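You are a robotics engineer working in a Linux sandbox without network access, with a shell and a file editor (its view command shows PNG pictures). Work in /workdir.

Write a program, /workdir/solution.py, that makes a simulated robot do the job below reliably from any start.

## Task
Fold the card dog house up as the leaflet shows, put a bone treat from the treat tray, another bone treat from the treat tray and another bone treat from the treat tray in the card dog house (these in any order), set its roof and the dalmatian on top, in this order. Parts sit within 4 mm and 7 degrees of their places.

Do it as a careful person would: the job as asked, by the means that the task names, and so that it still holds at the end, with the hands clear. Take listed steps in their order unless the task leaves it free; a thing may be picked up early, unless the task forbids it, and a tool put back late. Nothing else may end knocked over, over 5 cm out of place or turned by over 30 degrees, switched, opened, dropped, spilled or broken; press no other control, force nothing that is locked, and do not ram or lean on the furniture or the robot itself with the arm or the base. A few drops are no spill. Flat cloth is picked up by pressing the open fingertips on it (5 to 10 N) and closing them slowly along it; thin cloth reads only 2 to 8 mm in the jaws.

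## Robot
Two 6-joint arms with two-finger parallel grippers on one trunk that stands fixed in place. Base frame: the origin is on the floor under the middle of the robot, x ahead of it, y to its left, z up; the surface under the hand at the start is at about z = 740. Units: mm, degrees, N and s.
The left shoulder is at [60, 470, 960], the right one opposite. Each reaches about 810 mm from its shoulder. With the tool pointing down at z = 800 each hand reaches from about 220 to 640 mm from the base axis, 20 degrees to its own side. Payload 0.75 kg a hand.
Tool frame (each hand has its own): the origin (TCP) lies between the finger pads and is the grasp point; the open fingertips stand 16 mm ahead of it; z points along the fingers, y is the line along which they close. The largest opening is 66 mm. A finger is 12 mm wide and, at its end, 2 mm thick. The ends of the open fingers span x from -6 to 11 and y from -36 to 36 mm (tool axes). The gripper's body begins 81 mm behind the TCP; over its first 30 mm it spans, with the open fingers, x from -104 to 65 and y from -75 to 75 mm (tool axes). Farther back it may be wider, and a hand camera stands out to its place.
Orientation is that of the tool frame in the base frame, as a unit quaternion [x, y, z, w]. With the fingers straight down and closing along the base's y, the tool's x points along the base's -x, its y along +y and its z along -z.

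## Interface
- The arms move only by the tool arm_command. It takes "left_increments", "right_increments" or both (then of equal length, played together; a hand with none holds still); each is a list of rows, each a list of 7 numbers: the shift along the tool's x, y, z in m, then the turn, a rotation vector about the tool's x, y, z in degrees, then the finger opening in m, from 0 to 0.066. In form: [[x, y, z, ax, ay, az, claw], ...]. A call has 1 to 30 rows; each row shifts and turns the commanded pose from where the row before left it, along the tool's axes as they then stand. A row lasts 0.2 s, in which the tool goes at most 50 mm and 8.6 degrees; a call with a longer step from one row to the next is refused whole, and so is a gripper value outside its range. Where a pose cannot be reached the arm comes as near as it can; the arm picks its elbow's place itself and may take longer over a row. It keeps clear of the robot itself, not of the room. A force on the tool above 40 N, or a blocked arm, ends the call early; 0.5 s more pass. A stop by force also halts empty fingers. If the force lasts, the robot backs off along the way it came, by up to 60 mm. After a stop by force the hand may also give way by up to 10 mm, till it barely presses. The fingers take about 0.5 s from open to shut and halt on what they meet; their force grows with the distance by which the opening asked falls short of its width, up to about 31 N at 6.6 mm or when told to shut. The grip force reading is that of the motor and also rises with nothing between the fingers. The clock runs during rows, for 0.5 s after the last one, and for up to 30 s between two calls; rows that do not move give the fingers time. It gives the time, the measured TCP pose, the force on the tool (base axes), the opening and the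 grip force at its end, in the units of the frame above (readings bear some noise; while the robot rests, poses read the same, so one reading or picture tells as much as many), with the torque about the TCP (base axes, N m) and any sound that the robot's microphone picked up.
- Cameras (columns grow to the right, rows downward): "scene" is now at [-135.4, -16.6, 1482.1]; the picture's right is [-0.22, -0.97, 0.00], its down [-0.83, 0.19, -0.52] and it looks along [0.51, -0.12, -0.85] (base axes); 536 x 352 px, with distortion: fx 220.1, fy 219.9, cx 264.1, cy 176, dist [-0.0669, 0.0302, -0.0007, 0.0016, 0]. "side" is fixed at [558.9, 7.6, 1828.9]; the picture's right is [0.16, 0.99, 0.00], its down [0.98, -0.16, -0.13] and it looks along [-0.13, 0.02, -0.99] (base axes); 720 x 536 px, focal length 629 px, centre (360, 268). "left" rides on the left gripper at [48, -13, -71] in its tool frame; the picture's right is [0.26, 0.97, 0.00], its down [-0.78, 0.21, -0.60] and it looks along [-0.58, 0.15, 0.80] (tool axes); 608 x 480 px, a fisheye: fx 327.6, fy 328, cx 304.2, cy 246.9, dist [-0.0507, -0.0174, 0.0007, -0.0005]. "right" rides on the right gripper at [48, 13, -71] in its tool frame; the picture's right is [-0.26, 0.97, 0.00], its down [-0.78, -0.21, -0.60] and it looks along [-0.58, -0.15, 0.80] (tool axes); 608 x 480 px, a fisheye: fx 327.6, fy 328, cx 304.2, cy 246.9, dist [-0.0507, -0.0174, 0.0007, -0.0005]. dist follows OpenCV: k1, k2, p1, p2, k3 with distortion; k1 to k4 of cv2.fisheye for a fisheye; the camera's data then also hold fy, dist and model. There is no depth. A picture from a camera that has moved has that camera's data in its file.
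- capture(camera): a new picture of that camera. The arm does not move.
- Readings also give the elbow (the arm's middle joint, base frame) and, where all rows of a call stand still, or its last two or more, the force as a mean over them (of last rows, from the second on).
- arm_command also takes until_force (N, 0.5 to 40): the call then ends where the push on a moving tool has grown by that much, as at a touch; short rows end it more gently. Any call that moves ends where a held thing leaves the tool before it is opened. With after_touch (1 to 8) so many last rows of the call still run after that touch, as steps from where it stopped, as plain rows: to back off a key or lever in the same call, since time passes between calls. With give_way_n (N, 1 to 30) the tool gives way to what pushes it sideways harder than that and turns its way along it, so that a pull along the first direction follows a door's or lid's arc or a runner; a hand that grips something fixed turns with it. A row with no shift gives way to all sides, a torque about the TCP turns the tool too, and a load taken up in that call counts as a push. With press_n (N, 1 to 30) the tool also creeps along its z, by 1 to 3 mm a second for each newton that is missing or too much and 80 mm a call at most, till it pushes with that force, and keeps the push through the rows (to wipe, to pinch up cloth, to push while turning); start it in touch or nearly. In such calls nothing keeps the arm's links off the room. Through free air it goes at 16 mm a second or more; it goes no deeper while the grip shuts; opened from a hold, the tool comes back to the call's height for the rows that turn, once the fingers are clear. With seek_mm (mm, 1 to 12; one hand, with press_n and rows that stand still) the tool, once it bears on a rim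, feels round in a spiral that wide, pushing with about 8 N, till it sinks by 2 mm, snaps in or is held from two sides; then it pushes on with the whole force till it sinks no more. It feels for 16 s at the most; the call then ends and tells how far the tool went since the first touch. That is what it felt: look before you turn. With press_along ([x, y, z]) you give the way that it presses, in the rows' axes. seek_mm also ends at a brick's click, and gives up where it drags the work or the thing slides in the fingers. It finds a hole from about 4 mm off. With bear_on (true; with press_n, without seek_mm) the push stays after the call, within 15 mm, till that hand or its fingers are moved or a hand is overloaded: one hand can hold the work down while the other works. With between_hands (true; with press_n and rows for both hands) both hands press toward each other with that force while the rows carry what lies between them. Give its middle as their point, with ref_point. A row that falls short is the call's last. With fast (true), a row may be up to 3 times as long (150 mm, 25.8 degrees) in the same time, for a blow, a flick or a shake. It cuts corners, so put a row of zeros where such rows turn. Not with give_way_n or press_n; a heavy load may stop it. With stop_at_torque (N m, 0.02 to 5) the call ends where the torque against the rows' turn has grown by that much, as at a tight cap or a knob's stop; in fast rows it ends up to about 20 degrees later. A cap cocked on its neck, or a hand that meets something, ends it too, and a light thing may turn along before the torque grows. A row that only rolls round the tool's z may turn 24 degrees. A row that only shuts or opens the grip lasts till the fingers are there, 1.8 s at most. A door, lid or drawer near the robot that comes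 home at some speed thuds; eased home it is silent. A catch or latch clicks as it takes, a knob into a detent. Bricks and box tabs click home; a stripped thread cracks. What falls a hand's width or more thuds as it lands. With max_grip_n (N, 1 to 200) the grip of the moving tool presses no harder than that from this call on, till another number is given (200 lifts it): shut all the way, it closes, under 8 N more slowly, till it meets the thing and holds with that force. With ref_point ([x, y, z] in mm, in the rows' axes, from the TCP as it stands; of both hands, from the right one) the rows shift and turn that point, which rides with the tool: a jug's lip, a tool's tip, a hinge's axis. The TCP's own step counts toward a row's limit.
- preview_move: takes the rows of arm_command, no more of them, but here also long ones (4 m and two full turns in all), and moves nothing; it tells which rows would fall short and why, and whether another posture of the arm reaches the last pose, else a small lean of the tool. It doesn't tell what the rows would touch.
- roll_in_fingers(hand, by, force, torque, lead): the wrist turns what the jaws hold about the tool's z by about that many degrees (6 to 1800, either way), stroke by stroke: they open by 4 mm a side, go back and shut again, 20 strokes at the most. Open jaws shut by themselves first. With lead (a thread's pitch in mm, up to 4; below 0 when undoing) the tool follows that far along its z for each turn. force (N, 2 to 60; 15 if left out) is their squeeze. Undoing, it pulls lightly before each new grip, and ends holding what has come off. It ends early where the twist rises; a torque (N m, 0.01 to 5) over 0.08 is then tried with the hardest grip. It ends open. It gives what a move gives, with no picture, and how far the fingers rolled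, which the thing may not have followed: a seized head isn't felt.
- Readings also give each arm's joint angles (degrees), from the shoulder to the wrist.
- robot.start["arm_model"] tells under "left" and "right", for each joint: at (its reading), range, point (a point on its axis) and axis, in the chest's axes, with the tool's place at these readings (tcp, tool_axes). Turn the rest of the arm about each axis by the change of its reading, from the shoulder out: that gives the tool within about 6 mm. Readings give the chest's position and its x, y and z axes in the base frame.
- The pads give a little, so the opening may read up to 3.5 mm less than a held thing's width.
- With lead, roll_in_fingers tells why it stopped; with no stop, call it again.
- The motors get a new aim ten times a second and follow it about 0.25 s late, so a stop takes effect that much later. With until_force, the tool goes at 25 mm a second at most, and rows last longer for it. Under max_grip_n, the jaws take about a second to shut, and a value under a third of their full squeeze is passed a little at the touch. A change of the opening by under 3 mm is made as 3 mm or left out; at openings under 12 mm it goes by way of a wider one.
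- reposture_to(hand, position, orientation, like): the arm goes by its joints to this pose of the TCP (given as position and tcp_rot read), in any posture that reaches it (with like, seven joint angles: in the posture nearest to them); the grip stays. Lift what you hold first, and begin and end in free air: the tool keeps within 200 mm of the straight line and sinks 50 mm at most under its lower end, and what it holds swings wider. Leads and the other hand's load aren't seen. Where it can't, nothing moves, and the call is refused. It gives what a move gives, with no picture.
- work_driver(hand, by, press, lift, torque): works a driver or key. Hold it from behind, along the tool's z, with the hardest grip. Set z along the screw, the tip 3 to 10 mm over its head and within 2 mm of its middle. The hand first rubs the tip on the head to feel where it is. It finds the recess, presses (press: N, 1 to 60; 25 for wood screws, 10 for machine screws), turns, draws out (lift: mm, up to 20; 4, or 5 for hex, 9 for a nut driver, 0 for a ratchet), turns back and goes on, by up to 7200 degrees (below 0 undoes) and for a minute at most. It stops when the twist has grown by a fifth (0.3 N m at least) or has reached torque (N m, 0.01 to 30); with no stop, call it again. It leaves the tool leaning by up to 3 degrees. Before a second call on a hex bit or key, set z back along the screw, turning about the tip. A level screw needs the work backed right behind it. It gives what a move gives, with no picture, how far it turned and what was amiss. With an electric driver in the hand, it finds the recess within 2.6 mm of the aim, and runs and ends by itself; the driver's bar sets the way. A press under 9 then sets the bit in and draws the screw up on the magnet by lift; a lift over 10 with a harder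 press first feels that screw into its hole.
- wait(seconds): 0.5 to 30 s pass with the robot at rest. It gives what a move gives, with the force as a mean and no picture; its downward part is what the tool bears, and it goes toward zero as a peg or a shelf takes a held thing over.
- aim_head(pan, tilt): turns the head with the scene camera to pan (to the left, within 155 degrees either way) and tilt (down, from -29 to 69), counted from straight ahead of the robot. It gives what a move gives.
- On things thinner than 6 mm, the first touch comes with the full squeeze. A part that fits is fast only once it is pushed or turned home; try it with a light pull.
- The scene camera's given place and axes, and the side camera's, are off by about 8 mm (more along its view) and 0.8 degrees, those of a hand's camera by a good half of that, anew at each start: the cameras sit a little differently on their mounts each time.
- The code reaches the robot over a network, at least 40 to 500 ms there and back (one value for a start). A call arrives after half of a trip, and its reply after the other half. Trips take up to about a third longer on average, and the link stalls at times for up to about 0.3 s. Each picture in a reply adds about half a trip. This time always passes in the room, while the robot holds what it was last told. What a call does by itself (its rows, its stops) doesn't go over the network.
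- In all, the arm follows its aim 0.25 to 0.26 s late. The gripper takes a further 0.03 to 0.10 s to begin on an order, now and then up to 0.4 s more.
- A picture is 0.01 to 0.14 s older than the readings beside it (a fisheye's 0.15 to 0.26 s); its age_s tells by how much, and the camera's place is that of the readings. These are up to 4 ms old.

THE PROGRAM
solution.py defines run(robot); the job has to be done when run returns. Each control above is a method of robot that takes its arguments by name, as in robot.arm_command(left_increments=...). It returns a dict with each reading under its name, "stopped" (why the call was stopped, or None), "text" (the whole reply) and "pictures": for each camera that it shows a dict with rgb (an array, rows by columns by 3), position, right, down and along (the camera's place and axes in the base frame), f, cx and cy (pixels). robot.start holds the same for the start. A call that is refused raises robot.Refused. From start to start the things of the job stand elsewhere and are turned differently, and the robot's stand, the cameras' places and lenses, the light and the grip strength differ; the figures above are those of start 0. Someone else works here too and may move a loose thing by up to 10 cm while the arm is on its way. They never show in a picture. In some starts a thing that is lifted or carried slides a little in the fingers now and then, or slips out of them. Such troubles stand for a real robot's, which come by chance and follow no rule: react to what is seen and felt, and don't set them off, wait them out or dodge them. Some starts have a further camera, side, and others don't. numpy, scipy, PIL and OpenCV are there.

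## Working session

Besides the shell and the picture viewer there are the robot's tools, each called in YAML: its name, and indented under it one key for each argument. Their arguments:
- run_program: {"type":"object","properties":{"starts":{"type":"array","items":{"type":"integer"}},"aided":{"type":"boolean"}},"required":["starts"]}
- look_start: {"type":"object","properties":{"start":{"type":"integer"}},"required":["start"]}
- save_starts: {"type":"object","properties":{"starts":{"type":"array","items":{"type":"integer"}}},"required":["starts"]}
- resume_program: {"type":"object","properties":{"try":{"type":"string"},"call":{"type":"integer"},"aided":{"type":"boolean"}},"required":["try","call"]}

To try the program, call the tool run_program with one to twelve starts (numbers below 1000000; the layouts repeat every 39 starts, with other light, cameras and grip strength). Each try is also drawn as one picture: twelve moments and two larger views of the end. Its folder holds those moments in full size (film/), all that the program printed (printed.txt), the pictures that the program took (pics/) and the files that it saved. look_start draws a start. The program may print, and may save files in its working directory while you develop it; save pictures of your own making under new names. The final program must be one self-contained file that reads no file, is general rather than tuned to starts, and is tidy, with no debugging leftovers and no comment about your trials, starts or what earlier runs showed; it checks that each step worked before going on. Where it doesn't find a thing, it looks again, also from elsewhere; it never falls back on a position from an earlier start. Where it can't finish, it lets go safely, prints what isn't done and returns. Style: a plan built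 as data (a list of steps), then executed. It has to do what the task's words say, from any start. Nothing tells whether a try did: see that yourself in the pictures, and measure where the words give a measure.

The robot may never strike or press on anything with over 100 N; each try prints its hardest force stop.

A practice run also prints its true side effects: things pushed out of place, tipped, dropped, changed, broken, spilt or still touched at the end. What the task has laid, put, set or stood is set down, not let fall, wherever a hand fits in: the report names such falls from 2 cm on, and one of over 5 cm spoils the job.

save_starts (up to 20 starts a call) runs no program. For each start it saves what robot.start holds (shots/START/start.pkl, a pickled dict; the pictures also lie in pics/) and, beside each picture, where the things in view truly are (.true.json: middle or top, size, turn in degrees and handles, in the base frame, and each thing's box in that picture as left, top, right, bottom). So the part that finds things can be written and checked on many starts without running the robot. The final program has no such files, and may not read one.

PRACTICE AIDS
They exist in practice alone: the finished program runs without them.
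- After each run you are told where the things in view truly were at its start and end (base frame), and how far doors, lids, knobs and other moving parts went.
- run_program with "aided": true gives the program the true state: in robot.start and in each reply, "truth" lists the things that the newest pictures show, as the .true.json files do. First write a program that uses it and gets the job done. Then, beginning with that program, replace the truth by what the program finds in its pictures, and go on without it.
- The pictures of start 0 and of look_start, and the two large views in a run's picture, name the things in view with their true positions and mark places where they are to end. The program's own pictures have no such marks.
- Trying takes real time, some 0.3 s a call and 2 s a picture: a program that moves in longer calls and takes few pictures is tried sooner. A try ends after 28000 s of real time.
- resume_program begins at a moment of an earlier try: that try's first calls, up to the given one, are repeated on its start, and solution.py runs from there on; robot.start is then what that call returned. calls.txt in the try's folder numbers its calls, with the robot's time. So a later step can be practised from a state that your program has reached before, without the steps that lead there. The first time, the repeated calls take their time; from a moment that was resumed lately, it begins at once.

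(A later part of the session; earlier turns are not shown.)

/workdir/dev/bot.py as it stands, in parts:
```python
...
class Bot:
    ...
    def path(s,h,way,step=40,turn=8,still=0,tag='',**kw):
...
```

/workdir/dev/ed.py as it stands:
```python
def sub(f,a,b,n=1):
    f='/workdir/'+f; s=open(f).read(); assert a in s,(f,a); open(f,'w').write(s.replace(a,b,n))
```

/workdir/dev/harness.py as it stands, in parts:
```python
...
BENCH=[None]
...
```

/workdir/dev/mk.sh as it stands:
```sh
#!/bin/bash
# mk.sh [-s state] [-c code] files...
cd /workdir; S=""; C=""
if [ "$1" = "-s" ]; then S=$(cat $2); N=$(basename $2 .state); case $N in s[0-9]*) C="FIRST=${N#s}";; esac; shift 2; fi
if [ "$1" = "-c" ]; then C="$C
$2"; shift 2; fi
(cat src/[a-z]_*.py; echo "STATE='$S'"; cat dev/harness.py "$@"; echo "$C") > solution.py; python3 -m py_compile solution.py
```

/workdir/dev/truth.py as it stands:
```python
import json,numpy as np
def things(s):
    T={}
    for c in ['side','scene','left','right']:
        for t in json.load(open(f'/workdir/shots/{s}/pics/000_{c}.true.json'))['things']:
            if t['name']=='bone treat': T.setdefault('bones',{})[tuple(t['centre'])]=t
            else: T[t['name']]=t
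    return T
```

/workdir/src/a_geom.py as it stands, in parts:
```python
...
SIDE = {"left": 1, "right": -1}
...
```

```bash
cd /workdir; cat src/k_fill.py; cat dev/harness.py; cat dev/lib.py dev/sh.py dev/moved.py
```

```text
# ---------------------------------------------------------------- the finished house
# It stands with a gable toward the left hand. Goals are given in its site:
# the house's frame, turned so that its y points to the left.

TREAT_LEVEL, TREAT_AREA = TABLE + 13, 1070
TREAT_GRIP = touch([0, 0, -4], ry(-5) @ aim(-UP, [1, 0, 0]), 38)
TREAT_PLACES = [Goal(touch([x, 4, 5], rz(-90) @ rx(lean) @ TREAT_GRIP.pose.R, 0).pose) for x, lean in ((0, -5), (-32, -10), (32, 10))]
ROOF_SEAT = Frame([0, 0, GABLE_APEX - GABLE_HINGE + 1.5])
ROOF_GRIP = touch([0, 0, 7], aim(-UP, [0, -1, 0]), 30).pose
DOG_SEAT = Frame([0.4, 0, 51.5])
DOG_GRIPS = [touch([0, 0, -4], aim(-UP, [s, 0, 0]), 30).pose for s in ENDS]
HALF_TURN = Frame(R=rz(180))
FINISHING_POSES = ([("site", "left", place.shifted(d * UP)) for place in TREAT_PLACES for d in (0, 110)]
                   + [("site", "right", Goal(ROOF_SEAT @ DOG_SEAT @ grip).shifted(50 * UP)) for grip in DOG_GRIPS])


def site(bench):
    return on_table(*bench.house.place[:2], wrap(bench.house.place[2], 180))


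def set_house(bench):
    """Takes the house to where both hands reach over it, with a gable toward the left hand."""
    def choose():
        yaw = bench.house.place[2]
        return np.r_[best_spot(bench, 100, {"site": 0}, FINISHING_POSES), yaw - wrap(yaw, 180)]
    bring(bench, choose, (12, 12, 10))


def watch(bench, height, azimuth, lean, distance):
    """Takes the left hand to where its camera sees what is at this height over the house's floor."""
    target, yaw = site(bench)([0, 0, height]), wrap(bench.house.place[2], 180)
    poses = [viewpoint(target, yaw + azimuth + turn, lean, distance) for turn in (0, -10, 10, -20, 20)]
    goal = Goal(bench.reachable("left", poses), 66)
    if np.linalg.norm(goal.pose.p - bench.arms["left"].target.p) > 12:
        bench.travel(left=goal)
        bench.move(left=goal)


def find_door(bench):
    """Sets the house in place and tells its door gable from the other by the dark print."""
    bench.house.set_folds(dict.fromkeys(HINGES, 90), 0.4)
    set_house(bench)
    watch(bench, 40, 90, 30, 230)
    camera = bench.look("left").posed(bench.belief)

    def brightness(xs, zs):
        return np.median(camera.read("grey", site(bench)([(x, GABLE_HINGE + 1, z) for x in xs for z in zs])))
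    door_to_the_left = brightness((-12, -6, 6, 12), (6, 12, 18)) < 0.7 * brightness((-50, -42, 42, 50), (10, 25, 40))
    if door_to_the_left == (abs(wrap(bench.house.place[2])) < 90):
        bench.house.turn_round()


# ---------------------------------------------------------------- the treats

def treats_seen(bench, camera, centre, reach, cell):
    """The poses of the treats that lie outside the house."""
    patches = blobs(camera, "brown", TREAT_LEVEL, centre, reach, cell)
    inside = bench.house.pose.inv()
    return [pose for pose, length, width in patches if 40 < length < 75 and 10 < width < 36
            and np.any(np.abs(inside(pose.p)[:2]) > (WALL_HINGE + 8, GABLE_HINGE + 8))]


def treat_grip(bench, treat):
    return bench.reachable("left", [treat @ Frame(R=rz(turn)) @ TREAT_GRIP.pose for turn in (0, 180)])


def fetch_treat(bench):
    arm, scene = bench.arms["left"], bench.survey()
    treats = treats_seen(bench, scene, (420, 300), 360, 3)
    for treat in sorted(treats, key=lambda treat: -min(arm.margin(treat_grip(bench, treat)), 20) + treat.p[1] / 100):
        if arm.margin(treat_grip(bench, treat)) < -8:
            continue
        for height, reach in ((None, 140), (40, 45)):
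            goal = Goal(treat_grip(bench, treat), TREAT_GRIP.opening)
            if height:
                bench.move(free=True, left=goal.shifted(height * UP))
            else:
                bench.travel(left=Goal(goal.pose, 66))
            near = treats_seen(bench, bench.view("left").posed(bench.belief), treat.p, reach, 1)
            if not near:
                break
            treat = min(near, key=lambda other: np.linalg.norm(other.p - treat.p))
        else:
            return bench.grasp("left", Load("treat", treat_grip(bench, treat), 10, 7))
    raise Stopped("no treat is to be seen")


def look_inside(bench):
    """The number of treats in the house, and the emptiest of their places."""
    bench.travel(left=Goal(site(bench) @ viewpoint(vec(0, 0, 10), -90, -12, 235), 66))
    camera = bench.look("left", 0.5).posed(bench.belief)
    x, y = np.meshgrid(np.arange(-58, 59.0), np.arange(-50, 51.0))
    warmth = camera.read("warmth", site(bench)(np.stack([x, y, np.full(x.shape, 14)], -1)))
    covered = warmth > np.percentile(warmth, 25) + 14
    taken = [covered[np.abs(x - place.pose(TIP)[0]) < 13].sum() // 200 for place in TREAT_PLACES]
    return covered.sum() / TREAT_AREA, TREAT_PLACES[np.argmin(taken)]


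def put_treat(bench, number):
    """Sets treats down on the house's floor until it holds this many."""
    for _ in range(4):
        if "left" not in bench.loads:
            count, bench.free_place = look_inside(bench)
            if count > number - 0.5:
                return
            fetch_treat(bench)
        place = bench.free_place
        bench.approach("left", lambda: site(bench), place.shifted(105 * UP))
        bench.move(speed=15, free=True, left=place.shifted(12 * UP).within(site(bench)))
        bench.settle("left", place.shifted(12 * UP).within(site(bench)).pose, 2)
        bench.move(speed=4, left=place.within(site(bench)))
        bench.let_go("left", 27)
    raise Stopped("the treats don't stay in the house")


# ---------------------------------------------------------------- the roof

def roof_patches(camera, centre, reach):
    return [pose for pose, length, width in blobs(camera, "roof", TABLE + 60, centre, reach, 3) if length > 120 and width > 85]


def find_roof(bench):
    roof = bench.roof
    for patch, turn in itertools.product(roof_patches(bench.overview(), (400, -100), 500), (0, 60, -60)):
        azimuth = atan2(*(shoulder("right") - patch.p)[1::-1]) + turn
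        bench.travel(right=Goal(bench.reachable("right", [viewpoint(patch.p, azimuth, lean, 270) for lean in (-5, 10, 25)]), 66))
        view = bench.view("right")
        for centre, *_ in blobs(view.posed(bench.belief), "roof", TABLE + 55, patch.p, 200, 3)[:1]:
            on_house = np.linalg.norm((centre.p - bench.house.pose.p)[:2]) < 70
            roof.put(Frame([*centre.p[:2], TABLE + (106 if on_house else 74)]), [30, 30, 8, 6, 6, 30])
            roof.put(roof.guess(view.posed(bench.belief), 40, 90), [15, 15, 8, 6, 6, 10])
            if bench.spot(view, roof):
                return
    raise Stopped("the roof is not to be seen")


def fetch_roof(bench):
    roof, arm = bench.roof, bench.arms["right"]
    find_roof(bench)
    if arm.margin(roof.pose @ ROOF_GRIP) < min(arm.margin(roof.pose @ HALF_TURN @ ROOF_GRIP), 12):
        roof.put(roof.pose @ HALF_TURN, bench.belief.sigma("roof") + 2)
    bench.travel(right=Goal(roof.pose @ ROOF_GRIP @ Frame([0, 0, -45]), 30))
    for height in (45, 25):
        bench.move(free=True, right=roof.pose @ ROOF_GRIP @ Frame([0, 0, -height]))
        if not bench.spot(bench.view("right"), roof, 40, 20):
            raise Stopped("the roof is not where it was")
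    bench.grasp("right", Load("roof", roof.pose @ ROOF_GRIP, 75, 0.8), roof, ROOF_GRIP)


def sits(pose, seat, tolerance):
    off = seat.inv() @ pose
    return np.linalg.norm(off.p) < tolerance and np.linalg.norm(rotvec(off.R)) < 4


def put_roof(bench):
    """Lowers the roof onto the gables' peaks while the left hand's camera watches."""
    roof = bench.roof

    def seated(height):
        return roof.hand_for((site(bench) @ ROOF_SEAT).shifted(height * UP))
    for _ in range(4):
        if "right" not in bench.loads:
            fetch_roof(bench)
        bench.travel(right=Goal(seated(60)))
        watch(bench, 55, 125, 35, 320)
        for height in (60, 22):
            bench.move(free=True, right=seated(height))
            if not bench.spot(bench.view("right"), roof, 16, 20):
                raise Stopped("the roof hangs awry")
            bench.spot(bench.look("left", 0.3), roof)
        bench.settle("right", seated(14), 0.8)
        bench.move(speed=4, rest=2, right=seated(-0.6))
        roof.released()
        bench.let_go("right", 30)
        if bench.spot(bench.view("right"), roof, 24, 15):
            bench.spot(bench.look("left"), roof)
            if sits(roof.pose, site(bench) @ ROOF_SEAT, 5.5):
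                return
    raise Stopped("the roof doesn't sit on the house")


def mind_house(bench):
    """Finds the house again, unless the roof lies over it."""
    if "right" in bench.loads or not roof_patches(bench.overview(), bench.house.place, 120):
        set_house(bench)


def follow_roof(bench):
    """Finds the roof again with the head's camera, and the house under it."""
    roof, scene = bench.roof, bench.overview()
    backward = site(bench).inv() @ bench.house.pose
    roof.put(roof.guess(scene, 140, 45), np.ones(6))
    roof.put(roof.guess(scene, 24, 10), [8, 8, 3, 2, 2, 5])
    bench.house.put(roof.pose @ backward, [8, 8, 5])


# ---------------------------------------------------------------- the dalmatian

DOG_CLEAR = 24.0        # height over its seat at which its foot is clear of the fin
DOG_WATCH = (120, 95, 45, 240)
DOG_AIMS = [(0, 0), (0, 0), (0, 1.3), (0, -1.3), (1.3, 0), (-1.3, 0), (0, 2.6), (0, -2.6)]


def find_dog(bench):
    dog = bench.dog
    boards = [pose.p for pose, length, width in blobs(bench.overview(), "wood", TABLE + 15, (400, -380), 330, 4)
              if width > 70 and np.linalg.norm((pose.p - bench.house.pose.p)[:2]) > 90]
    for board, azimuth in itertools.product(boards, (180, 215, 145, 0, -90)):
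        centre = vec(*board[:2], TABLE + 64)
        pose = bench.reachable("right", [viewpoint(centre, azimuth, lean, 270) for lean in (15, 5, 25)])
        if bench.arms["right"].margin(pose) < 0:
            continue
        bench.travel(right=Goal(pose, 66))
        dog.put(Frame(centre), np.ones(6))
        dog.put(dog.guess(bench.view("right").posed(bench.belief), 130, 180), [6, 6, 2, 1, 1, 6])
        faces = [viewpoint(dog.pose.p, atan2(*(s * dog.pose.R[:, 1])[1::-1]), lean, 190) for lean in (22, 10) for s in ENDS]
        goal = Goal(bench.reachable("right", faces), 66)
        bench.travel(right=goal)
        bench.move(right=goal)
        if bench.spot(bench.view("right"), dog, 10, 15):
            return
    raise Stopped("the dalmatian is not to be seen")


def dog_seat(bench):
    """Across the ridge in the fin's slit, its head to the right for one who faces the door."""
    backward = np.dot(bench.roof.pose.R[:, 0], bench.house.pose.R[:, 0]) < 0
    return bench.roof.pose @ Frame(R=rz(180 * backward)) @ DOG_SEAT


def fetch_dog(bench):
    dog, arm = bench.dog, bench.arms["right"]
    grip = max(DOG_GRIPS, key=lambda grip: min(arm.margin(pose @ grip) for pose in (dog.pose, dog_seat(bench))))
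    bench.travel(right=Goal(dog.pose @ grip, 30))
    bench.grasp("right", Load("dalmatian", dog.pose @ grip, 50, 0.5), dog, grip)
    bench.clear_height = TRAVEL


def see_top(bench, hand):
    """Measures the roof, and with the left hand's camera the dalmatian too."""
    view = bench.view(hand)
    bench.belief.loosen("roof", [1.5, 1.5, 0.5, 0.7, 0.7, 1])
    if not bench.spot(view, bench.roof, 24, 15):
        raise Stopped("the house is not where it was")
    return hand == "left" and bench.spot(view, bench.dog, 16, 24)


def lower_dog(bench, aside):
    """Lowers the dalmatian's notch into the fin's slit, a little at a time; says whether it went home."""
    arm, dog = bench.arms["right"], bench.dog

    def seated(height):
        return dog.hand_for(dog_seat(bench) @ Frame([*aside, height]))
    for height in (DOG_CLEAR + 16, DOG_CLEAR + 5):
        bench.move(speed=10, free=True, right=seated(height))
        see_top(bench, "right")
        if not see_top(bench, "left"):
            raise Stopped("the dalmatian hangs awry")
    bench.settle("right", seated(DOG_CLEAR), 0.5)
    for height in (13, 3, -2.5):
        bench.move(speed=2.5, rest=2, right=seated(height))
        if arm.pose.p[2] - arm.target.p[2] > 5:
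            break
    return see_top(bench, "left") and (dog_seat(bench).inv() @ dog.pose).p[2] < 3


def dog_on_roof(bench):
    watch(bench, *DOG_WATCH)
    bench.dog.put(dog_seat(bench), np.full(6, 4))
    return see_top(bench, "left")


def put_dog(bench):
    """Stands the dalmatian in the fin's slit while both hands' cameras watch."""
    dog = bench.dog
    for _ in range(4):
        if "right" not in bench.loads:
            if bench.clear_height == TRAVEL or not dog_on_roof(bench):
                find_dog(bench)
            elif sits(dog.pose, dog_seat(bench), 3):
                return
            fetch_dog(bench)
        bench.travel(right=Goal(dog.hand_for(dog_seat(bench) @ Frame([0, 0, DOG_CLEAR + 16]))))
        watch(bench, *DOG_WATCH)
        if not any(lower_dog(bench, aside) for aside in DOG_AIMS):
            raise Stopped("the dalmatian doesn't go into the slit")
        dog.released()
        bench.clear_height = TABLE + 235
        bench.let_go("right", 30)
    raise Stopped("the dalmatian doesn't stay upright")


# ================= development harness (not part of the final program)
import pickle,base64,zlib,time,traceback,io
np.set_printoptions(precision=1, suppress=True, linewidth=220)
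NAMES={('gable',-1):'front gable',('gable',1):'back gable',('ear',-1,-1):'left front ear',('ear',-1,1):'left back ear',('ear',1,-1):'right front ear',('ear',1,1):'right back ear',
 ('outer',-1):'left outer wall',('top',-1):'left wall top',('inner',-1):'left inner wall',('outer',1):'right outer wall',('top',1):'right wall top',('inner',1):'right inner wall'}
_out=open('trace.txt','w'); _print=print; _log=open('log.pkl','wb')
def trace(*a): _print(*a,file=_out); _out.flush()
def print(*a): _print(*a); trace('>>',*a)
class Spy:
    def __init__(s,r,n=0): s.r=r; s.start=r.start; s.n=n; s.truth={}; s.see(r.start); s.Refused=r.Refused
    def see(s,out):
        s.now=out.get('truth') or []
        for t in s.now: s.truth[t['name']]=t
    def __getattr__(s,k):
        f=getattr(s.r,k)
        def g(**kw):
            out=f(**kw); s.n+=1; s.clock=out.get('clock')
            if k=='capture': s.pic=out['pictures'][kw['camera']]; s.see(out)
            if out.get('heard'): trace('   #%d heard'%s.n,out['heard'])
            if out.get('stopped'): trace('   #%d stopped'%s.n,out['stopped'])
            return out
        return g
def plain(o):
    if isinstance(o,np.ndarray) or o is None or isinstance(o,(int,float,str,np.generic)): return o
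    if isinstance(o,Load): return {'__load':[plain(x) for x in o]}
    if isinstance(o,(list,tuple)): return type(o)(plain(x) for x in o)
    if isinstance(o,dict): return {k:plain(v) for k,v in o.items()}
    if isinstance(o,Arm): return {'__arm':o.hand}
    if isinstance(o,Belief): return {'__belief':1}
    return {'__cls':type(o).__name__,'d':plain(o.__dict__)}
def unplain(o,b):
    if isinstance(o,(list,tuple)): return type(o)(unplain(x,b) for x in o)
    if not isinstance(o,dict): return o
    if '__load' in o: return Load(*unplain(o['__load'],b))
    if '__arm' in o: return b.arms[o['__arm']]
    if '__belief' in o: return b.belief
    if '__cls' in o:
        c=globals()[o['__cls']]; x=c.__new__(c); x.__dict__.update(unplain(o['d'],b)); return x
    return {k:unplain(v,b) for k,v in o.items()}
def dump(b):
    return dict(n=b.robot.n,belief=(b.belief.x.copy(),b.belief.P.copy(),dict(b.belief.index)),arms={h:plain(a.__dict__) for h,a in b.arms.items()},
      rest=plain({k:v for k,v in b.__dict__.items() if k not in('robot','reply','belief','arms','plan')}))
def restore(b,st):
    b.belief.x,b.belief.P,index=st['belief']; extra={k:v for k,v in b.belief.index.items() if k not in index}; b.belief.index=index
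    for k,v in extra.items(): b.belief.set(k,np.zeros(len(v)),np.ones(len(v)))
    for h,d in st['arms'].items(): b.arms[h].__dict__.update(unplain(d,b))
    b.__dict__.update(unplain(st['rest'],b))
def mark(b,name):
    open('%s.state'%name,'w').write(base64.b64encode(zlib.compress(pickle.dumps(dump(b)))).decode()); trace('MARK',name,b.robot.n)
def true_house(b):
    T={t['name']:t for t in b.robot.now}; t=T.get('card dog house') or b.robot.truth.get('card dog house')
    if not t: return ''
    f=-1 if abs(wrap(t['yaw']-b.house.place[2]))>90 else 1
    e=b.house.place-[*t['centre'][:2],t['yaw']]; e[2]=wrap(e[2],180); out=[]
    for hn in HINGES:
        u=T.get('card dog house '+NAMES[(hn[0],*[f*x for x in hn[1:]])])
        if u and max(abs(u['now']),abs(b.house.fold(*hn)))>1.5 and not(abs(u['now']-90)<2.5 and abs(b.house.fold(*hn)-90)<2.5) and not (u['now']<-8 and abs(u['now']-b.house.fold(*hn))<6):
            out.append(hn[0][0]+''.join('+' if x>0 else '-' for x in hn[1:])+' %.0f/%.0f'%(b.house.fold(*hn),u['now']))
    return 'err %s %s'%(e,' '.join(out))+(' TILT %d'%t['tilt'] if t['tilt']>1 else '')
def tell(b,h,tag='',F=None):
    F=F or b.house.pose; a=b.arms[h]
    trace('   #%d'%b.robot.n,tag,h[0],'tip',F.inv()(a.pose(TIP)),'err',(a.pose(TIP)-a.target(TIP))@F.R,'F',(a.force@F.R).round(),'w',a.width)
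BENCH=[None]
def after(owner,name,report):
    f=getattr(owner,name) if isinstance(owner,type) else owner[name]
    def g(*a,**k):
        r=f(*a,**k); report(BENCH[0],r,*a,**k); return r
    setattr(owner,name,g) if isinstance(owner,type) else owner.__setitem__(name,g)
def _pic(b,r,s,name):
    pic=dict(b.robot.pic); pic['rgb']=cv2.imencode('.png',np.asarray(pic['rgb']))[1]
    st=dump(b); st.update(cam=name,pic=pic,truth=b.robot.now,tag=[f.name for f in traceback.extract_stack() if f.name not in('g','_pic','view','picture')][-3:])
    pickle.dump(st,_log); _log.flush()
after(Body,'picture',_pic)
after(Bench,'survey',lambda b,r,*a:trace(' #%d survey'%b.robot.n,b.house.place,'q%.2f'%b.house.borne_out(r),'room %.0f edge %.0f'%(b.plan.room(b.house.place[None])[0],b.plan.edge),true_house(b)))
after(Bench,'look',lambda b,r,s,h,*a:trace('  #%d look'%b.robot.n,h[0],'q%.2f'%b.house.borne_out(r.posed(b.belief)),true_house(b)) if VERBOSE or b.house.borne_out(r.posed(b.belief))<.75 else 0)
after(House,'measure',lambda b,r,s,c,hinges,ch:trace('  #%d measure'%b.robot.n,hinges[0],'%.1f'%r,np.array([s.fold(*h) for h in hinges]),true_house(b)))
after(globals(),'best_way',lambda b,r,*a:trace('  way',r[0],r[1][0],r[1][-1]))
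def true_part(b,part):
    t={t['name']:t for t in b.robot.now}.get({'roof':'red dog house roof','dog':'stamped dalmatian'}[part.name]); P=part.pose
    rel=(on_table(*b.house.place)).inv()@P; out='rel %s %s'%(rel.p,rotvec(rel.R)); h=b.robot.truth.get('card dog house')
    if t and h:
        c=vec(*t['centre'])+(21*UP if part.name=='roof' else 0); out+=' true %s yaw %d tilt %d'%(on_table(*h['centre'][:2],h['yaw']).inv()(c),wrap(t['yaw']-h['yaw']),t['tilt'])
    return out
after(Bench,'spot',lambda b,r,s,v,part,*a:trace('  #%d spot'%b.robot.n,v.arm.hand[0],part.name,r,'q%.2f'%part.borne_out(v.posed(b.belief)),true_part(b,part)))
after(globals(),'look_inside',lambda b,r,*a:trace('  #%d inside %.2f'%(b.robot.n,r[0]),r[1].pose(TIP),[site(b).inv()(t['centre']).round().tolist() for t in b.robot.now if t['name']=='bone treat']))
after(Bench,'grasp',lambda b,r,s,h,*a:trace('  #%d took'%b.robot.n,h,b.arms[h].width))
after(globals(),'lower_dog',lambda b,r,s,a:trace('  #%d lowered'%b.robot.n,a,r,(dog_seat(b).inv()@b.dog.pose).p,'lag',b.arms['right'].pose.p-b.arms['right'].target.p))
VERBOSE=0; LAST=99; FIRST=0
_carry_out=carry_out
def carry_out(b,step):
    title=step.title; k=[s[0] for s in STEPS].index(title)
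    if k<FIRST or k>LAST: return True
    mark(b,'s%d'%k); t=time.time(); r=_carry_out(b,step)
    trace('STEP',k,title,r,'calls',b.robot.n,'clock',b.robot.clock,'real %.0f'%(time.time()-t)); return r
_init=Bench.__init__
def _init2(b,robot):
    st=pickle.loads(zlib.decompress(base64.b64decode(STATE))) if STATE else None
    _init(b,Spy(robot,st['n'] if st else 0)); BENCH[0]=b
    if st: restore(b,st)
Bench.__init__=_init2
_run=run
def run(robot):
    try: _run(robot)
    except Exception: print(traceback.format_exc()[-900:])
    mark(BENCH[0],'end')
import sys,glob,pickle,json,os,time
_src=''.join(open(f).read() for f in sorted(glob.glob('/workdir/src/[a-z]_*.py')))
exec(compile(_src,'src','exec'))
_h=open('/workdir/dev/harness.py').read()
exec(_h[_h.index('def plain'):_h.index('def mark')])
np.set_printoptions(precision=1, suppress=True, linewidth=200)
sys.path.insert(0,'/workdir/dev')
from truth import things
def start(s): return pickle.load(open(f'/workdir/shots/{s}/start.pkl','rb'))
def log(run):
    f=open(sorted(glob.glob(f'/workdir/runs/{run}*'),key=len)[0]+'/log.pkl','rb'); L={}
    while True:
        try: l=pickle.load(f)
        except EOFError: return L
        L[l['n']]=l
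def pic(l): p=dict(l['pic']); p['rgb']=cv2.imdecode(p['rgb'],1); return p
class Dummy:
    def __init__(s,st): s.start=st
_S0=None
def bench_at(l):
    global _S0
    _S0=_S0 or start(0)
    b=Bench(Dummy(_S0)); st=copy.deepcopy({k:l[k] for k in('belief','arms','rest')}); restore(b,st)
    return b,View(Camera(pic(l)),b.arms.get(l['cam']))
def show(ims,cols,out='/workdir/v/a.png',sc=1):
    ims=[cv2.resize(np.ascontiguousarray(i[...,::-1]),None,fx=sc,fy=sc,interpolation=cv2.INTER_AREA if sc<1 else cv2.INTER_CUBIC) for i in ims]
    H=max(i.shape[0] for i in ims);W=max(i.shape[1] for i in ims)
    ims=[cv2.copyMakeBorder(i,0,H-i.shape[0],0,W-i.shape[1],0) for i in ims]
    while len(ims)%cols: ims.append(ims[0]*0)
    cv2.imwrite(out,np.vstack([np.hstack(ims[i:i+cols]) for i in range(0,len(ims),cols)]))
from lib import *
# sh.py RUN cols scale n...
L=log(sys.argv[1])
if len(sys.argv)<3: print(' '.join('%d%s:%s'%(n,l['cam'][0],l['tag'][-1]) for n,l in L.items())); sys.exit()
ims=[]
for n in sys.argv[4:]:
    n=min(L,key=lambda k:abs(k-int(n))); l=L[n]; im=pic(l)['rgb'].copy()
    if l['cam']=='scene': im=cv2.resize(im[60:300,116:420],None,fx=2,fy=2,interpolation=cv2.INTER_CUBIC)
    cv2.putText(im,'%d %s'%(n,l['tag'][-1]),(5,22),0,0.8,(255,255,0),2); ims.append(im)
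show(ims,int(sys.argv[2]),sc=float(sys.argv[3]))
from lib import *
L=log(sys.argv[1]); last={}
for n,l in L.items():
    for t in l['truth']:
        if t['name'] in('treat tray','red dog house roof','roof holder','stamped dalmatian'):
            c=np.r_[t['centre'],t['yaw']]
            if t['name'] in last and np.abs(c-last[t['name']][1]).max()>1.5: print(t['name'],last[t['name']],'->',n,c,l['tag'])
            if t['name'] not in last or np.abs(c-last[t['name']][1]).max()>1.5: last[t['name']]=(n,c)
            last[t['name']]=(n,last[t['name']][1])
```

```bash
cd /workdir; cat runs/040_start52/trace.txt | cut -c1-170
```

```text
MARK s0 0
 #6 survey [286.7 -68.3 -29.8] q0.96 room 152 edge 214 err [-3.3  7.7  0.2] 
STEP 0 find the flat house True calls 6 clock None real 8
MARK s1 6
 #7 survey [287.2 -69.7 -29.7] q0.96 room 154 edge 214 err [-2.8  6.3  0.3] 
  way (70, 84, (6, 4)) [287.2 -69.7 -29.7] [368. -24.  10.]
 #18 survey [366.  -24.3   4.5] q0.98 room 168 edge 214 err [-4.   0.7  0.5] 
  way (140, 84, (6, 4)) [366.  -24.3   4.5] [368. -16.  10.]
 #29 survey [364.4 -14.5  12.9] q0.98 room 176 edge 214 err [-4.6  0.5 -0.1] 
  #46 measure ('gable', 1) 10.5 [10.] err [-6.4  3.3  0.5] g+ 10/4
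  #63 measure ('gable', 1) 0.9 [87.] err [-8.2  6.6  0.2] g+ 87/93 e-+ -0/-18 e++ -0/-18
  #63 measure ('gable', 1) 0.9 [94.5] err [-2.6  6.  -0. ] g+ 94/93 e-+ -0/-18 e++ -0/-18
STEP 1 raise the first gable True calls 65 clock 124.2 real 149
MARK s2 65
 #67 survey [363.1 -18.2  12.3] q0.96 room 174 edge 214 err [-4.9  0.8  0.3] g+ 95/92
  way ('right', 1, -1, 0) [363.1 -18.2  12.3] [368. -16. 190.]
 #78 survey [ 370.3  -15.3 -169.8] q0.96 room 189 edge 214 err [-5.7  1.7  0.2] g+ 94/93
  #101 measure ('gable', -1) 0.7 [85.5] err [-9.9  5.   2.3] g- 86/92 e-- 0/-17 e+- -0/-17
  #101 measure ('gable', -1) 1.5 [94.5] err [-2.2  7.   0.7] g- 94/92 e-- 0/-17 e+- -0/-17
STEP 2 raise the second gable True calls 103 clock 216.3 real 111
MARK s3 103
 #105 survey [ 368.6  -16.9 -171.1] q0.95 room 187 edge 210 err [-9.4  3.1  0.9] g- 95/92
  way ('right', 1, -1, 0) [ 368.6  -16.9 -171.1] [ 368.  -16. -270.]
 #115 survey [368.2 -12.   91.4] q0.96 room 191 edge 210 err [-5.8  3.   0.4] 
  #136 measure ('ear', 1, -1) 0.0 [84.] err [-5.7 -0.7  1.2] e+- 84/93
  #136 measure ('ear', 1, -1) 0.2 [96.] err [-6.4  5.7  0.8] e+- 96/93
  #158 measure ('ear', 1, 1) 0.8 [80.] err [-7.5  1.7 -0.2] e+- 96/92 e++ 80/84
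  #158 measure ('ear', 1, 1) 0.8 [98.] err [-7.7  5.5 -0.3] e+- 96/92 e++ 98/84
STEP 3 fold the ears of one side in True calls 158 clock None real 138
MARK s4 158
 #160 survey [364.9  -9.1  93.5] q0.97 room 195 edge 210 err [-6.1  2.9  0.5] e++ 98/84
  way ('right', 1, 1, -20) [364.9  -9.1  93.5] [364.9  -9.1 270. ]
 #170 survey [365.   -6.6 -91.3] q0.97 room 197 edge 210 err [-5.   4.4  0.7] e+- 96/92
  #190 measure ('ear', -1, 1) -0.2 [84.] err [-4.2 -0.3  1.4] e-+ 84/94 e+- 93/92 e++ 94/84
  #190 measure ('ear', -1, 1) -0.3 [96.] err [-6.8  6.2  0.3] e-+ 96/94 e+- 93/92 e++ 94/84
  #214 measure ('ear', -1, -1) 1.2 [96.] err [-6.5  4.3 -0.1] e-- 96/86 e-+ 95/94 e+- 93/92 e++ 94/84
  #214 measure ('ear', -1, -1) 1.1 [96.] err [-5.4  4.5 -0.1] e-- 96/86 e-+ 95/94 e+- 93/92 e++ 94/84
STEP 4 fold the ears of the other side in True calls 214 clock None real 139
MARK s5 214
 #216 survey [364.1  -6.5 -91.3] q0.98 room 197 edge 214 err [-4.9  3.5  0.7] e-- 96/86 e+- 93/92
   #232 stopped stopped in row 2 (left hand): the force on the tool passed its limit at 40 N (the readings are from after the stop); the commanded pose is now the measure
>> Trying to raise one wall and lock it over its ears: stopped in row 2 (left hand): the force on the tool passed its limit at 40 N (the readings are from after the stop)
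 #238 survey [363.1  -4.5 -90.4] q0.98 room 197 edge 214 err [-5.9  4.5  0.6] e-- 95/86 e+- 93/92
   #254 stopped stopped in row 2 (left hand): the force on the tool passed its limit at 40 N (the readings are from after the stop); the commanded pose is now the measure
>> Trying to raise one wall and lock it over its ears: stopped in row 2 (left hand): the force on the tool passed its limit at 40 N (the readings are from after the stop)
 #260 survey [360.7  -7.3 -89.4] q0.98 room 197 edge 210 err [-6.3  3.7  0.6] e-- 94/86 e+- 94/92
   #285 stopped stopped in row 8 (left hand): the held thing left the tool; the commanded pose is now the measured one
   #298 heard click, click
STEP 5 raise one wall and lock it over its ears True calls 302 clock 578.0 real 167
MARK s6 302
 #304 survey [363.3  -8.7 -89. ] q0.98 room 194 edge 210 err [-3.7  5.3 -1. ] e+- 94/92 e++ 92/84
  way ('right', 1, 1, 0) [363.3  -8.7 -89. ] [ 363.3   -8.7 -270. ]
 #314 survey [364.4  -2.8  91.6] q0.98 room 199 edge 210 err [-5.6  4.2  1.6] e++ 93/84
   #340 stopped stopped in row 5 (left hand): the force on the tool passed its limit at 40 N (the readings are from after the stop); the commanded pose is now the measure
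>> Trying to raise the other wall and lock it over its ears: stopped in row 5 (left hand): the force on the tool passed its limit at 40 N (the readings are from after the
   #342 stopped stopped in row 5 (left hand): the arm was blocked; the commanded pose is now the measured one
>> Drawing the left hand back: stopped in row 5 (left hand): the arm was blocked; the commanded pose is now the measured one
   #345 stopped stopped in row 4 (left hand): the held thing left the tool; the commanded pose is now the measured one
>> Trying to raise the other wall and lock it over its ears: stopped in row 4 (left hand): the held thing left the tool; the commanded pose is now the measured one
>> Trying to raise the other wall and lock it over its ears: the card house is not to be seen
>> Trying to raise the other wall and lock it over its ears: the card house is not to be seen
>> Trying to raise the other wall and lock it over its ears: the card house is not to be seen
STEP 6 raise the other wall and lock it over its ears False calls 367 clock 706.6 real 202
>> Not done: raise the other wall and lock it over its ears; set the house between the hands and find its door; put the first treat in; put the second treat in; put the t
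MARK end 369
```

```bash
cd /workdir; cat runs/040_start60/trace.txt | cut -c1-170; tail -25 runs/040_start59/trace.txt | cut -c1-170; ls runs/040_start60
```

```text
MARK s0 0
 #6 survey [435.3 -38.2 -26.5] q0.94 room 179 edge 274 err [-13.7 -16.2  -0.5] 
STEP 0 find the flat house True calls 6 clock None real 8
MARK s1 6
 #7 survey [436.5 -39.2 -26.5] q0.94 room 182 edge 278 err [-12.5 -17.2  -0.5] 
  way (100, 84, (6, 4)) [436.5 -39.2 -26.5] [400. -40.  10.]
 #18 survey [397.7 -43.5  11.3] q0.87 room 204 edge 290 err [-0.3 -9.5  0.3] 
  #37 measure ('gable', 1) 13.1 [12.] err [-0.8  2.3  0.7] g+ 12/7
  #56 measure ('gable', 1) 0.0 [96.] err [-2.   8.4  3.2] g+ 96/92 e-+ -0/-14 e++ -0/-14
  #56 measure ('gable', 1) 7.3 [93.] err [1.8 3.5 0.6] g+ 93/92 e-+ -0/-14 e++ -0/-14
STEP 1 raise the first gable True calls 58 clock 109.1 real 132
MARK s2 58
 #60 survey [397.9 -44.6   8.8] q0.88 room 196 edge 286 err [-0.1 -3.6 -0.2] 
  way ('right', 1, -1, 20) [397.9 -44.6   8.8] [408.  -32.  172.7]
 #71 survey [412.2 -29.3 172.2] q0.86 room 201 edge 286 err [ 0.2 -0.3  0.2] e++ -3/-14
  way ('right', 1, -1, 0) [412.2 -29.3 172.2] [412.2 -29.3 190. ]
 #82 survey [ 411.6  -28.  -170.9] q0.83 room 202 edge 286 err [-0.4 -1.   0.1] e++ -2/-14
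   #101 stopped stopped in row 7 (right hand): the force on the tool passed its limit at 42 N (the readings are from after the stop); the commanded pose is now the measur
>> Trying to raise the second gable: stopped in row 7 (right hand): the force on the tool passed its limit at 42 N (the readings are from after the stop); the commanded p
 #107 survey [ 408.9  -33.1 -171. ] q0.83 room 199 edge 286 err [-1.1 -1.1  0. ] e++ -5/-14
  #109 measure ('gable', -1) 15.7 [1.5] err [-1.1 -1.1  0. ] 
  #109 measure ('gable', -1) 16.1 [6.] err [-2.4 -2.3  0.1] g- 6/1
 #111 survey [ 407.1  -33.3 -171. ] q0.82 room 200 edge 286 err [-2.9 -1.3  0. ] e++ -3/-14
   #120 stopped stopped in row 3 (right hand): the force on the tool passed its limit at 42 N (the readings are from after the stop); the commanded pose is now the measur
>> Trying to raise the second gable: stopped in row 3 (right hand): the force on the tool passed its limit at 42 N (the readings are from after the stop); the commanded p
 #125 survey [ 406.5  -39.3 -170.2] q0.84 room 195 edge 286 err [-1.5 -2.3  0.8] 
  #127 measure ('gable', -1) 16.1 [1.5] err [-1.5 -2.3  0.8] e+- -3/1
  #127 measure ('gable', -1) 15.6 [6.] err [-1.9 -3.1  0.6] g- 6/1 e+- -3/1
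 #129 survey [ 404.9  -39.4 -170.2] q0.84 room 196 edge 286 err [-3.1 -2.4  0.8] 
   #148 stopped stopped in row 4 (right hand): the force on the tool passed its limit at 43 N (the readings are from after the stop); the commanded pose is now the measur
>> Trying to raise the second gable: stopped in row 4 (right hand): the force on the tool passed its limit at 43 N (the readings are from after the stop); the commanded p
 #154 survey [ 404.3  -43.8 -170.1] q0.83 room 193 edge 286 err [-1.7 -1.8  0.9] 
  #156 measure ('gable', -1) 14.7 [0.] err [-1.7 -1.8  0.9] e+- -2/0
  #156 measure ('gable', -1) 16.2 [4.5] err [-3.2 -3.   0.9] g- 4/1 e+- -2/0
 #158 survey [ 403.4  -43.8 -170.1] q0.83 room 194 edge 286 err [-2.6 -1.8  0.9] 
   #176 stopped stopped in row 10 (right hand): the force on the tool passed its limit at 41 N (the readings are from after the stop); the commanded pose is now the measu
>> Trying to raise the second gable: stopped in row 10 (right hand): the force on the tool passed its limit at 41 N (the readings are from after the stop); the commanded 
 #182 survey [ 402.3  -47.5 -169.8] q0.83 room 191 edge 286 err [-2.7 -1.5  0.2] 
  way ('right', 1, -1, 0) [ 402.3  -47.5 -169.8] [ 408.  -32. -170.]
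 #193 survey [ 406.1  -32.3 -169.2] q0.83 room 201 edge 286 err [-2.9 -2.3  0.8] 
  #195 measure ('gable', -1) 15.8 [0.] err [-2.9 -2.3  0.8] e+- -2/1
  #195 measure ('gable', -1) 16.1 [4.5] err [-3.5 -4.1  0.3] g- 4/0 e+- -2/1
 #197 survey [ 405.4  -32.3 -169.2] q0.83 room 199 edge 286 err [-3.6 -2.3  0.8] 
   #212 stopped stopped in row 2 (right hand): the force on the tool passed its limit at 40 N (the readings are from after the stop); the commanded pose is now the measur
>> Trying to raise the second gable: stopped in row 2 (right hand): the force on the tool passed its limit at 40 N (the readings are from after the stop); the commanded p
STEP 2 raise the second gable False calls 216 clock 372.9 real 258
>> Not done: raise the second gable; fold the ears of one side in; fold the ears of the other side in; raise one wall and lock it over its ears; raise the other wall and 
MARK end 218
  #497 spot r dog False q0.00 rel [ 138.5 -105.2   63. ] [0.  0.  4.4] true [ -73.2 -232.6   63. ] yaw -80 tilt 1
  #502 spot r dog False q0.00 rel [101.3 -73.2  63. ] [ 0.   0.  99.4] true [ -73.2 -232.6   63. ] yaw -80 tilt 1
  #507 spot r dog False q0.00 rel [-54.3 -93.9  63. ] [  0.    0.  105.4] true [ -73.2 -232.6   63. ] yaw -80 tilt 1
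>> Trying to set the dalmatian on top: the dalmatian is not to be seen
  #518 spot r dog False q0.05 rel [-80.7 -68.3  63. ] [ 0.   0.  82.4] true [ -73.2 -232.6   63. ] yaw -80 tilt 1
  #523 spot r dog False q0.05 rel [-77.7 -68.4  63. ] [ 0.   0.  85.4] true [ -73.2 -232.6   63. ] yaw -80 tilt 1
  #528 spot r dog False q0.05 rel [ 141.3 -107.4   63. ] [ 0.   0.  26.4] true [ -73.2 -232.6   63. ] yaw -80 tilt 1
  #533 spot r dog False q0.00 rel [101.2 -73.3  63. ] [ 0.   0.  99.4] true [ -73.2 -232.6   63. ] yaw -80 tilt 1
  #538 spot r dog False q0.00 rel [-54.4 -94.   63. ] [  0.    0.  102.4] true [ -73.2 -232.6   63. ] yaw -80 tilt 1
>> Trying to set the dalmatian on top: the dalmatian is not to be seen
  #549 spot r dog False q0.05 rel [-80.7 -68.3  63. ] [ 0.   0.  83.4] true [ -73.2 -232.6   63. ] yaw -80 tilt 1
  #554 spot r dog False q0.05 rel [-78.7 -68.4  63. ] [ 0.   0.  85.4] true [ -73.2 -232.6   63. ] yaw -80 tilt 1
  #559 spot r dog False q0.21 rel [  34.2 -112.5   63. ] [ 0.   0.  10.4] true [ -73.2 -232.6   63. ] yaw -80 tilt 1
  #564 spot r dog False q0.00 rel [101.3 -73.3  63. ] [ 0.   0.  96.4] true [ -73.2 -232.6   63. ] yaw -80 tilt 1
  #569 spot r dog False q0.00 rel [-54.3 -93.1  63. ] [  0.    0.  102.4] true [ -73.2 -232.6   63. ] yaw -80 tilt 1
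>> Trying to set the dalmatian on top: the dalmatian is not to be seen
  #580 spot r dog False q0.05 rel [-80.6 -68.2  63. ] [ 0.   0.  84.4] true [ -73.2 -232.6   63. ] yaw -80 tilt 1
  #585 spot r dog False q0.05 rel [-78.6 -68.3  63. ] [ 0.   0.  85.4] true [ -73.2 -232.6   63. ] yaw -80 tilt 1
  #590 spot r dog False q0.00 rel [ 138.5 -103.2   63. ] [0.  0.  2.4] true [ -73.2 -232.6   63. ] yaw -80 tilt 1
  #595 spot r dog False q0.00 rel [101.3 -73.2  63. ] [  0.    0.  100.4] true [ -73.2 -232.6   63. ] yaw -80 tilt 1
  #600 spot r dog False q0.00 rel [-54.3 -92.9  63. ] [  0.    0.  102.4] true [ -73.2 -232.6   63. ] yaw -80 tilt 1
>> Trying to set the dalmatian on top: the dalmatian is not to be seen
STEP 12 set the dalmatian on top False calls 602 clock 1225.2 real 274
>> Not done: set the dalmatian on top
MARK end 604
calls.txt
end.state
film
film.png
log.pkl
pics
printed.txt
s0.state
s1.state
s2.state
solution.py
trace.txt
```

```bash
cd /workdir; sed -n 92,122p runs/040_start60/calls.txt | cut -c1-200; echo; sed -n 226,256p runs/040_start52/calls.txt | cut -c1-200; cd dev; python3 sh.py 040_start59 | tr ' ' '\n' | tail -95 | head -24 | tr '\n' ' '
```

```text
92 181.0 s arm_command
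93 181.1 s capture
94 182.8 s arm_command
95 182.9 s capture
96 184.0 s arm_command
97 185.0 s arm_command
98 185.9 s arm_command
99 186.9 s arm_command
100 188.5 s arm_command
101 190.4 s arm_command
102 191.5 s arm_command
103 193.3 s arm_command
104 194.4 s arm_command
105 196.2 s arm_command
106 200.0 s arm_command
107 200.0 s capture
108 204.5 s arm_command
109 204.5 s capture
110 209.0 s arm_command
111 209.1 s capture
112 212.5 s arm_command
113 212.6 s capture
114 214.5 s arm_command
115 214.6 s capture
116 215.8 s arm_command
117 216.8 s arm_command
118 217.8 s arm_command
119 218.8 s arm_command
120 220.1 s arm_command
121 221.3 s arm_command
122 222.4 s arm_command

226 464.5 s capture
227 466.3 s arm_command
228 466.3 s capture
229 467.4 s arm_command
230 468.6 s arm_command
231 469.6 s arm_command
232 470.6 s arm_command
233 471.8 s arm_command
234 473.8 s arm_command
235 474.9 s arm_command
236 476.3 s arm_command
237 479.9 s arm_command
238 479.9 s capture
239 483.6 s arm_command
240 483.6 s capture
241 484.9 s arm_command
242 485.0 s capture
243 486.1 s arm_command
244 487.1 s arm_command
245 488.0 s arm_command
246 489.2 s arm_command
247 490.4 s arm_command
248 493.7 s arm_command
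249 493.8 s capture
250 495.7 s arm_command
251 495.8 s capture
252 496.9 s arm_command
253 497.9 s arm_command
254 499.2 s arm_command
255 500.4 s arm_command
256 501.9 s arm_command
290l:look 298l:lift_wall 308l:look 310l:look 321s:survey 323l:look 331s:survey 334l:look 337l:look 339s:survey 341l:fetch_treat 343l:fetch_treat 355l:look 362l:look 364l:look 366s:survey 368l:fetch_treat 370l:fetch_treat 379l:look 388l:look 390l:look 392s:survey 394l:fetch_treat 396l:fetch_treat 
```

View /workdir/runs/040_start60/film.png

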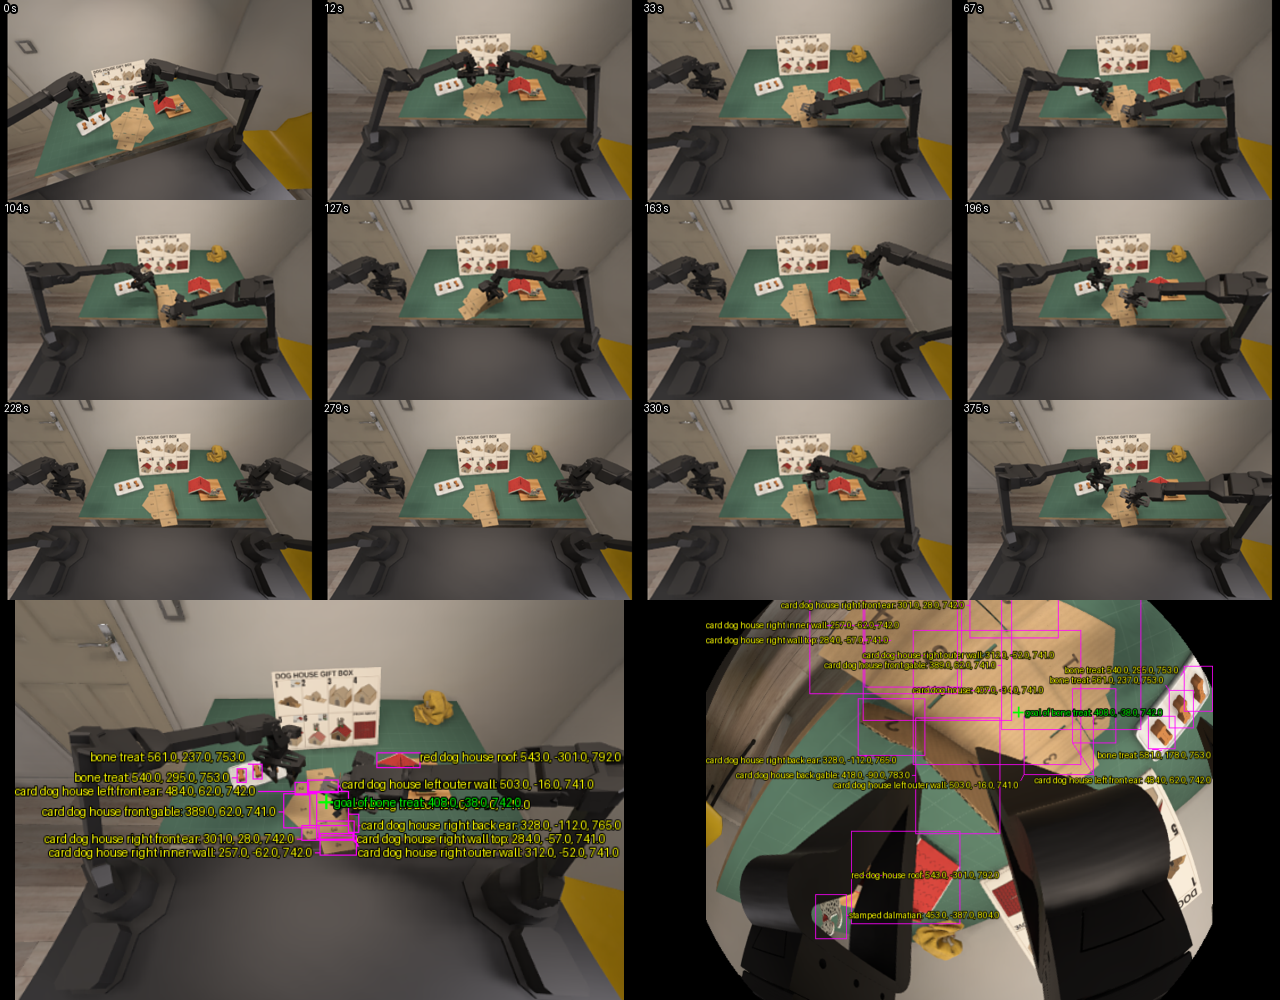

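```bash
cd /workdir; python3 - <<'E'
import sys; sys.path.insert(0,'dev')
from ed import sub
sub('dev/harness.py',"""            if out.get('heard')""","""            if k!='capture' and BENCH[0]:
                fn=[f.name for f in traceback.extract_stack() if f.name not in('g','play','move','swing','<lambda>')][-2:]
                _print('#%d'%s.n,'/'.join(fn),*['%s F%s |%.0f| p%s q%s w%.1f'%(h[0],np.round(out[h+'_ft_force']),np.linalg.norm(out[h+'_ft_force']),np.round(out[h+'_position']),np.round(np.delete(out[h+'_joint angles'],2)),out[h+'_gripper_width']) for h in SIDE],file=_frc); _frc.flush()
            if out.get('heard')""")
sub('dev/harness.py',"_out=open('trace.txt','w');","_frc=open('forces.txt','w'); _out=open('trace.txt','w');")
E
dev/mk.sh -s runs/040_start60/s2.state -c 'LAST=2;ATTEMPTS=2'; cd dev;  python3 sh.py 040_start59 | tr ' ' '\n' | grep -n -A14 -m1 'find_dog' | tr '\n' ' '
```

```text
102:453r:find_dog 103-456r:find_dog 104-458r:find_dog 105-461r:find_dog 106-463r:find_dog 107-466r:find_dog 108-468r:find_dog 109-471r:find_dog 110-473r:find_dog 111-476r:find_dog 112-481s:overview 113-482s:overview 114-484r:find_dog 115-487r:find_dog 116-489r:find_dog 
```

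resume_program:
  try: "040_start60"
  call: 58
  aided: true

```text
start 60: the program ran to its end; ended at 233 s after 53 calls; force stops 0; side effects: none; picture: runs/041_start60/film.png
truly, at the start (base frame, mm): card dog house middle [449.0, -22.0, 741.0], turned -26.0 degrees; bone treat middle [561.0, 237.0, 753.0], turned -157.0 degrees; card dog house inside top [451.0, -18.0, 742.0], turned -26.0 degrees; bone treat middle [540.0, 295.0, 753.0], turned -164.0 degrees; bone treat middle [581.0, 178.0, 753.0], turned -150.0 degrees; red dog house roof middle [543.0, -301.0, 792.0], turned -98.0 degrees; stamped dalmatian middle [453.0, -387.0, 804.0], turned -88.0 degrees; card dog house left back ear middle [401.0, 92.0, 741.0], turned to 0.0 degrees (shut 90.0, open 0.0); card dog house left inner wall middle [312.0, 46.0, 741.0], turned to -0.0 degrees (shut 90.0, open 0.0); card dog house left wall top middle [337.0, 34.0, 741.0], turned to -0.0 degrees (shut 90.0, open 0.0); card dog house left outer wall middle [362.0, 21.0, 741.0], turned to 0.0 degrees (shut 90.0, open 0.0); card dog house left front ear middle [331.0, -53.0, 741.0], turned to -0.0 degrees (shut 90.0, open 0.0); card dog house front gable middle [406.0, -109.0, 741.0], turned to -0.0 degrees (shut 90.0, open 0.0); card dog house back gable middle [492.0, 66.0, 741.0], turned to -0.0 degrees (shut 90.0, open 0.0); card dog house right front ear middle [497.0, -135.0, 741.0], turned to 0.0 degrees (shut 90.0, open 0.0); card dog house right outer wall middle [536.0, -64.0, 741.0], turned to 0.0 degrees (shut 90.0, open 0.0)
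truly, at the end (base frame, mm): card dog house middle [403.0, -31.0, 741.0], turned -172.0 degrees; bone treat middle [561.0, 237.0, 753.0], turned -157.0 degrees; card dog house inside top [403.0, -35.0, 742.0], turned -172.0 degrees; bone treat middle [540.0, 295.0, 753.0], turned -164.0 degrees; bone treat middle [581.0, 178.0, 753.0], turned -150.0 degrees; red dog house roof middle [543.0, -301.0, 792.0], turned -98.0 degrees; stamped dalmatian middle [453.0, -387.0, 804.0], turned -88.0 degrees; roof holder middle [531.0, -383.0, 754.0], turned -88.0 degrees; card dog house right back ear middle [320.0, -105.0, 766.0], turned to -13.9 degrees (shut 90.0, open 0.0); card dog house back gable middle [411.0, -85.0, 783.0], turned to 91.5 degrees (shut 90.0, open 0.0); card dog house right inner wall middle [251.0, -53.0, 742.0], turned to 0.0 degrees (shut 90.0, open 0.0); card dog house right wall top middle [279.0, -49.0, 741.0], turned to 1.0 degrees (shut 90.0, open 0.0); treat tray middle [561.0, 237.0, 746.0], turned -157.0 degrees; card dog house right outer wall middle [307.0, -45.0, 741.0], turned to -0.0 degrees (shut 90.0, open 0.0)
truly, parts that move: card dog house left back ear turns from 90 (shut) to 0 (open) degrees: 0 at the start, -29.1 to 1.5 on the way, -13.9 at the end; card dog house left inner wall turns from 90 (shut) to 0 (open) degrees: -0 at the start, -0 to -0 on the way, -0 at the end; card dog house left wall top turns from 90 (shut) to 0 (open) degrees: -0 at the start, -0 to 0.9 on the way, 0.9 at the end; card dog house left outer wall turns from 90 (shut) to 0 (open) degrees: 0 at the start, -0.1 to 4.1 on the way, 0 at the end; card dog house left front ear turns from 90 (shut) to 0 (open) degrees: -0 at the start, -34.9 to 3.8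 on the way, -17.4 at the end; card dog house front gable turns from 90 (shut) to 0 (open) degrees: -0 at the start, -0 to 154.7 on the way, 92.4 at the end; card dog house back gable turns from 90 (shut) to 0 (open) degrees: -0 at the start, -0 to 153.5 on the way, 91.5 at the end; card dog house right front ear turns from 90 (shut) to 0 (open) degrees: 0 at the start, -34.9 to 0.7 on the way, -17.4 at the end
All steps are done.
```

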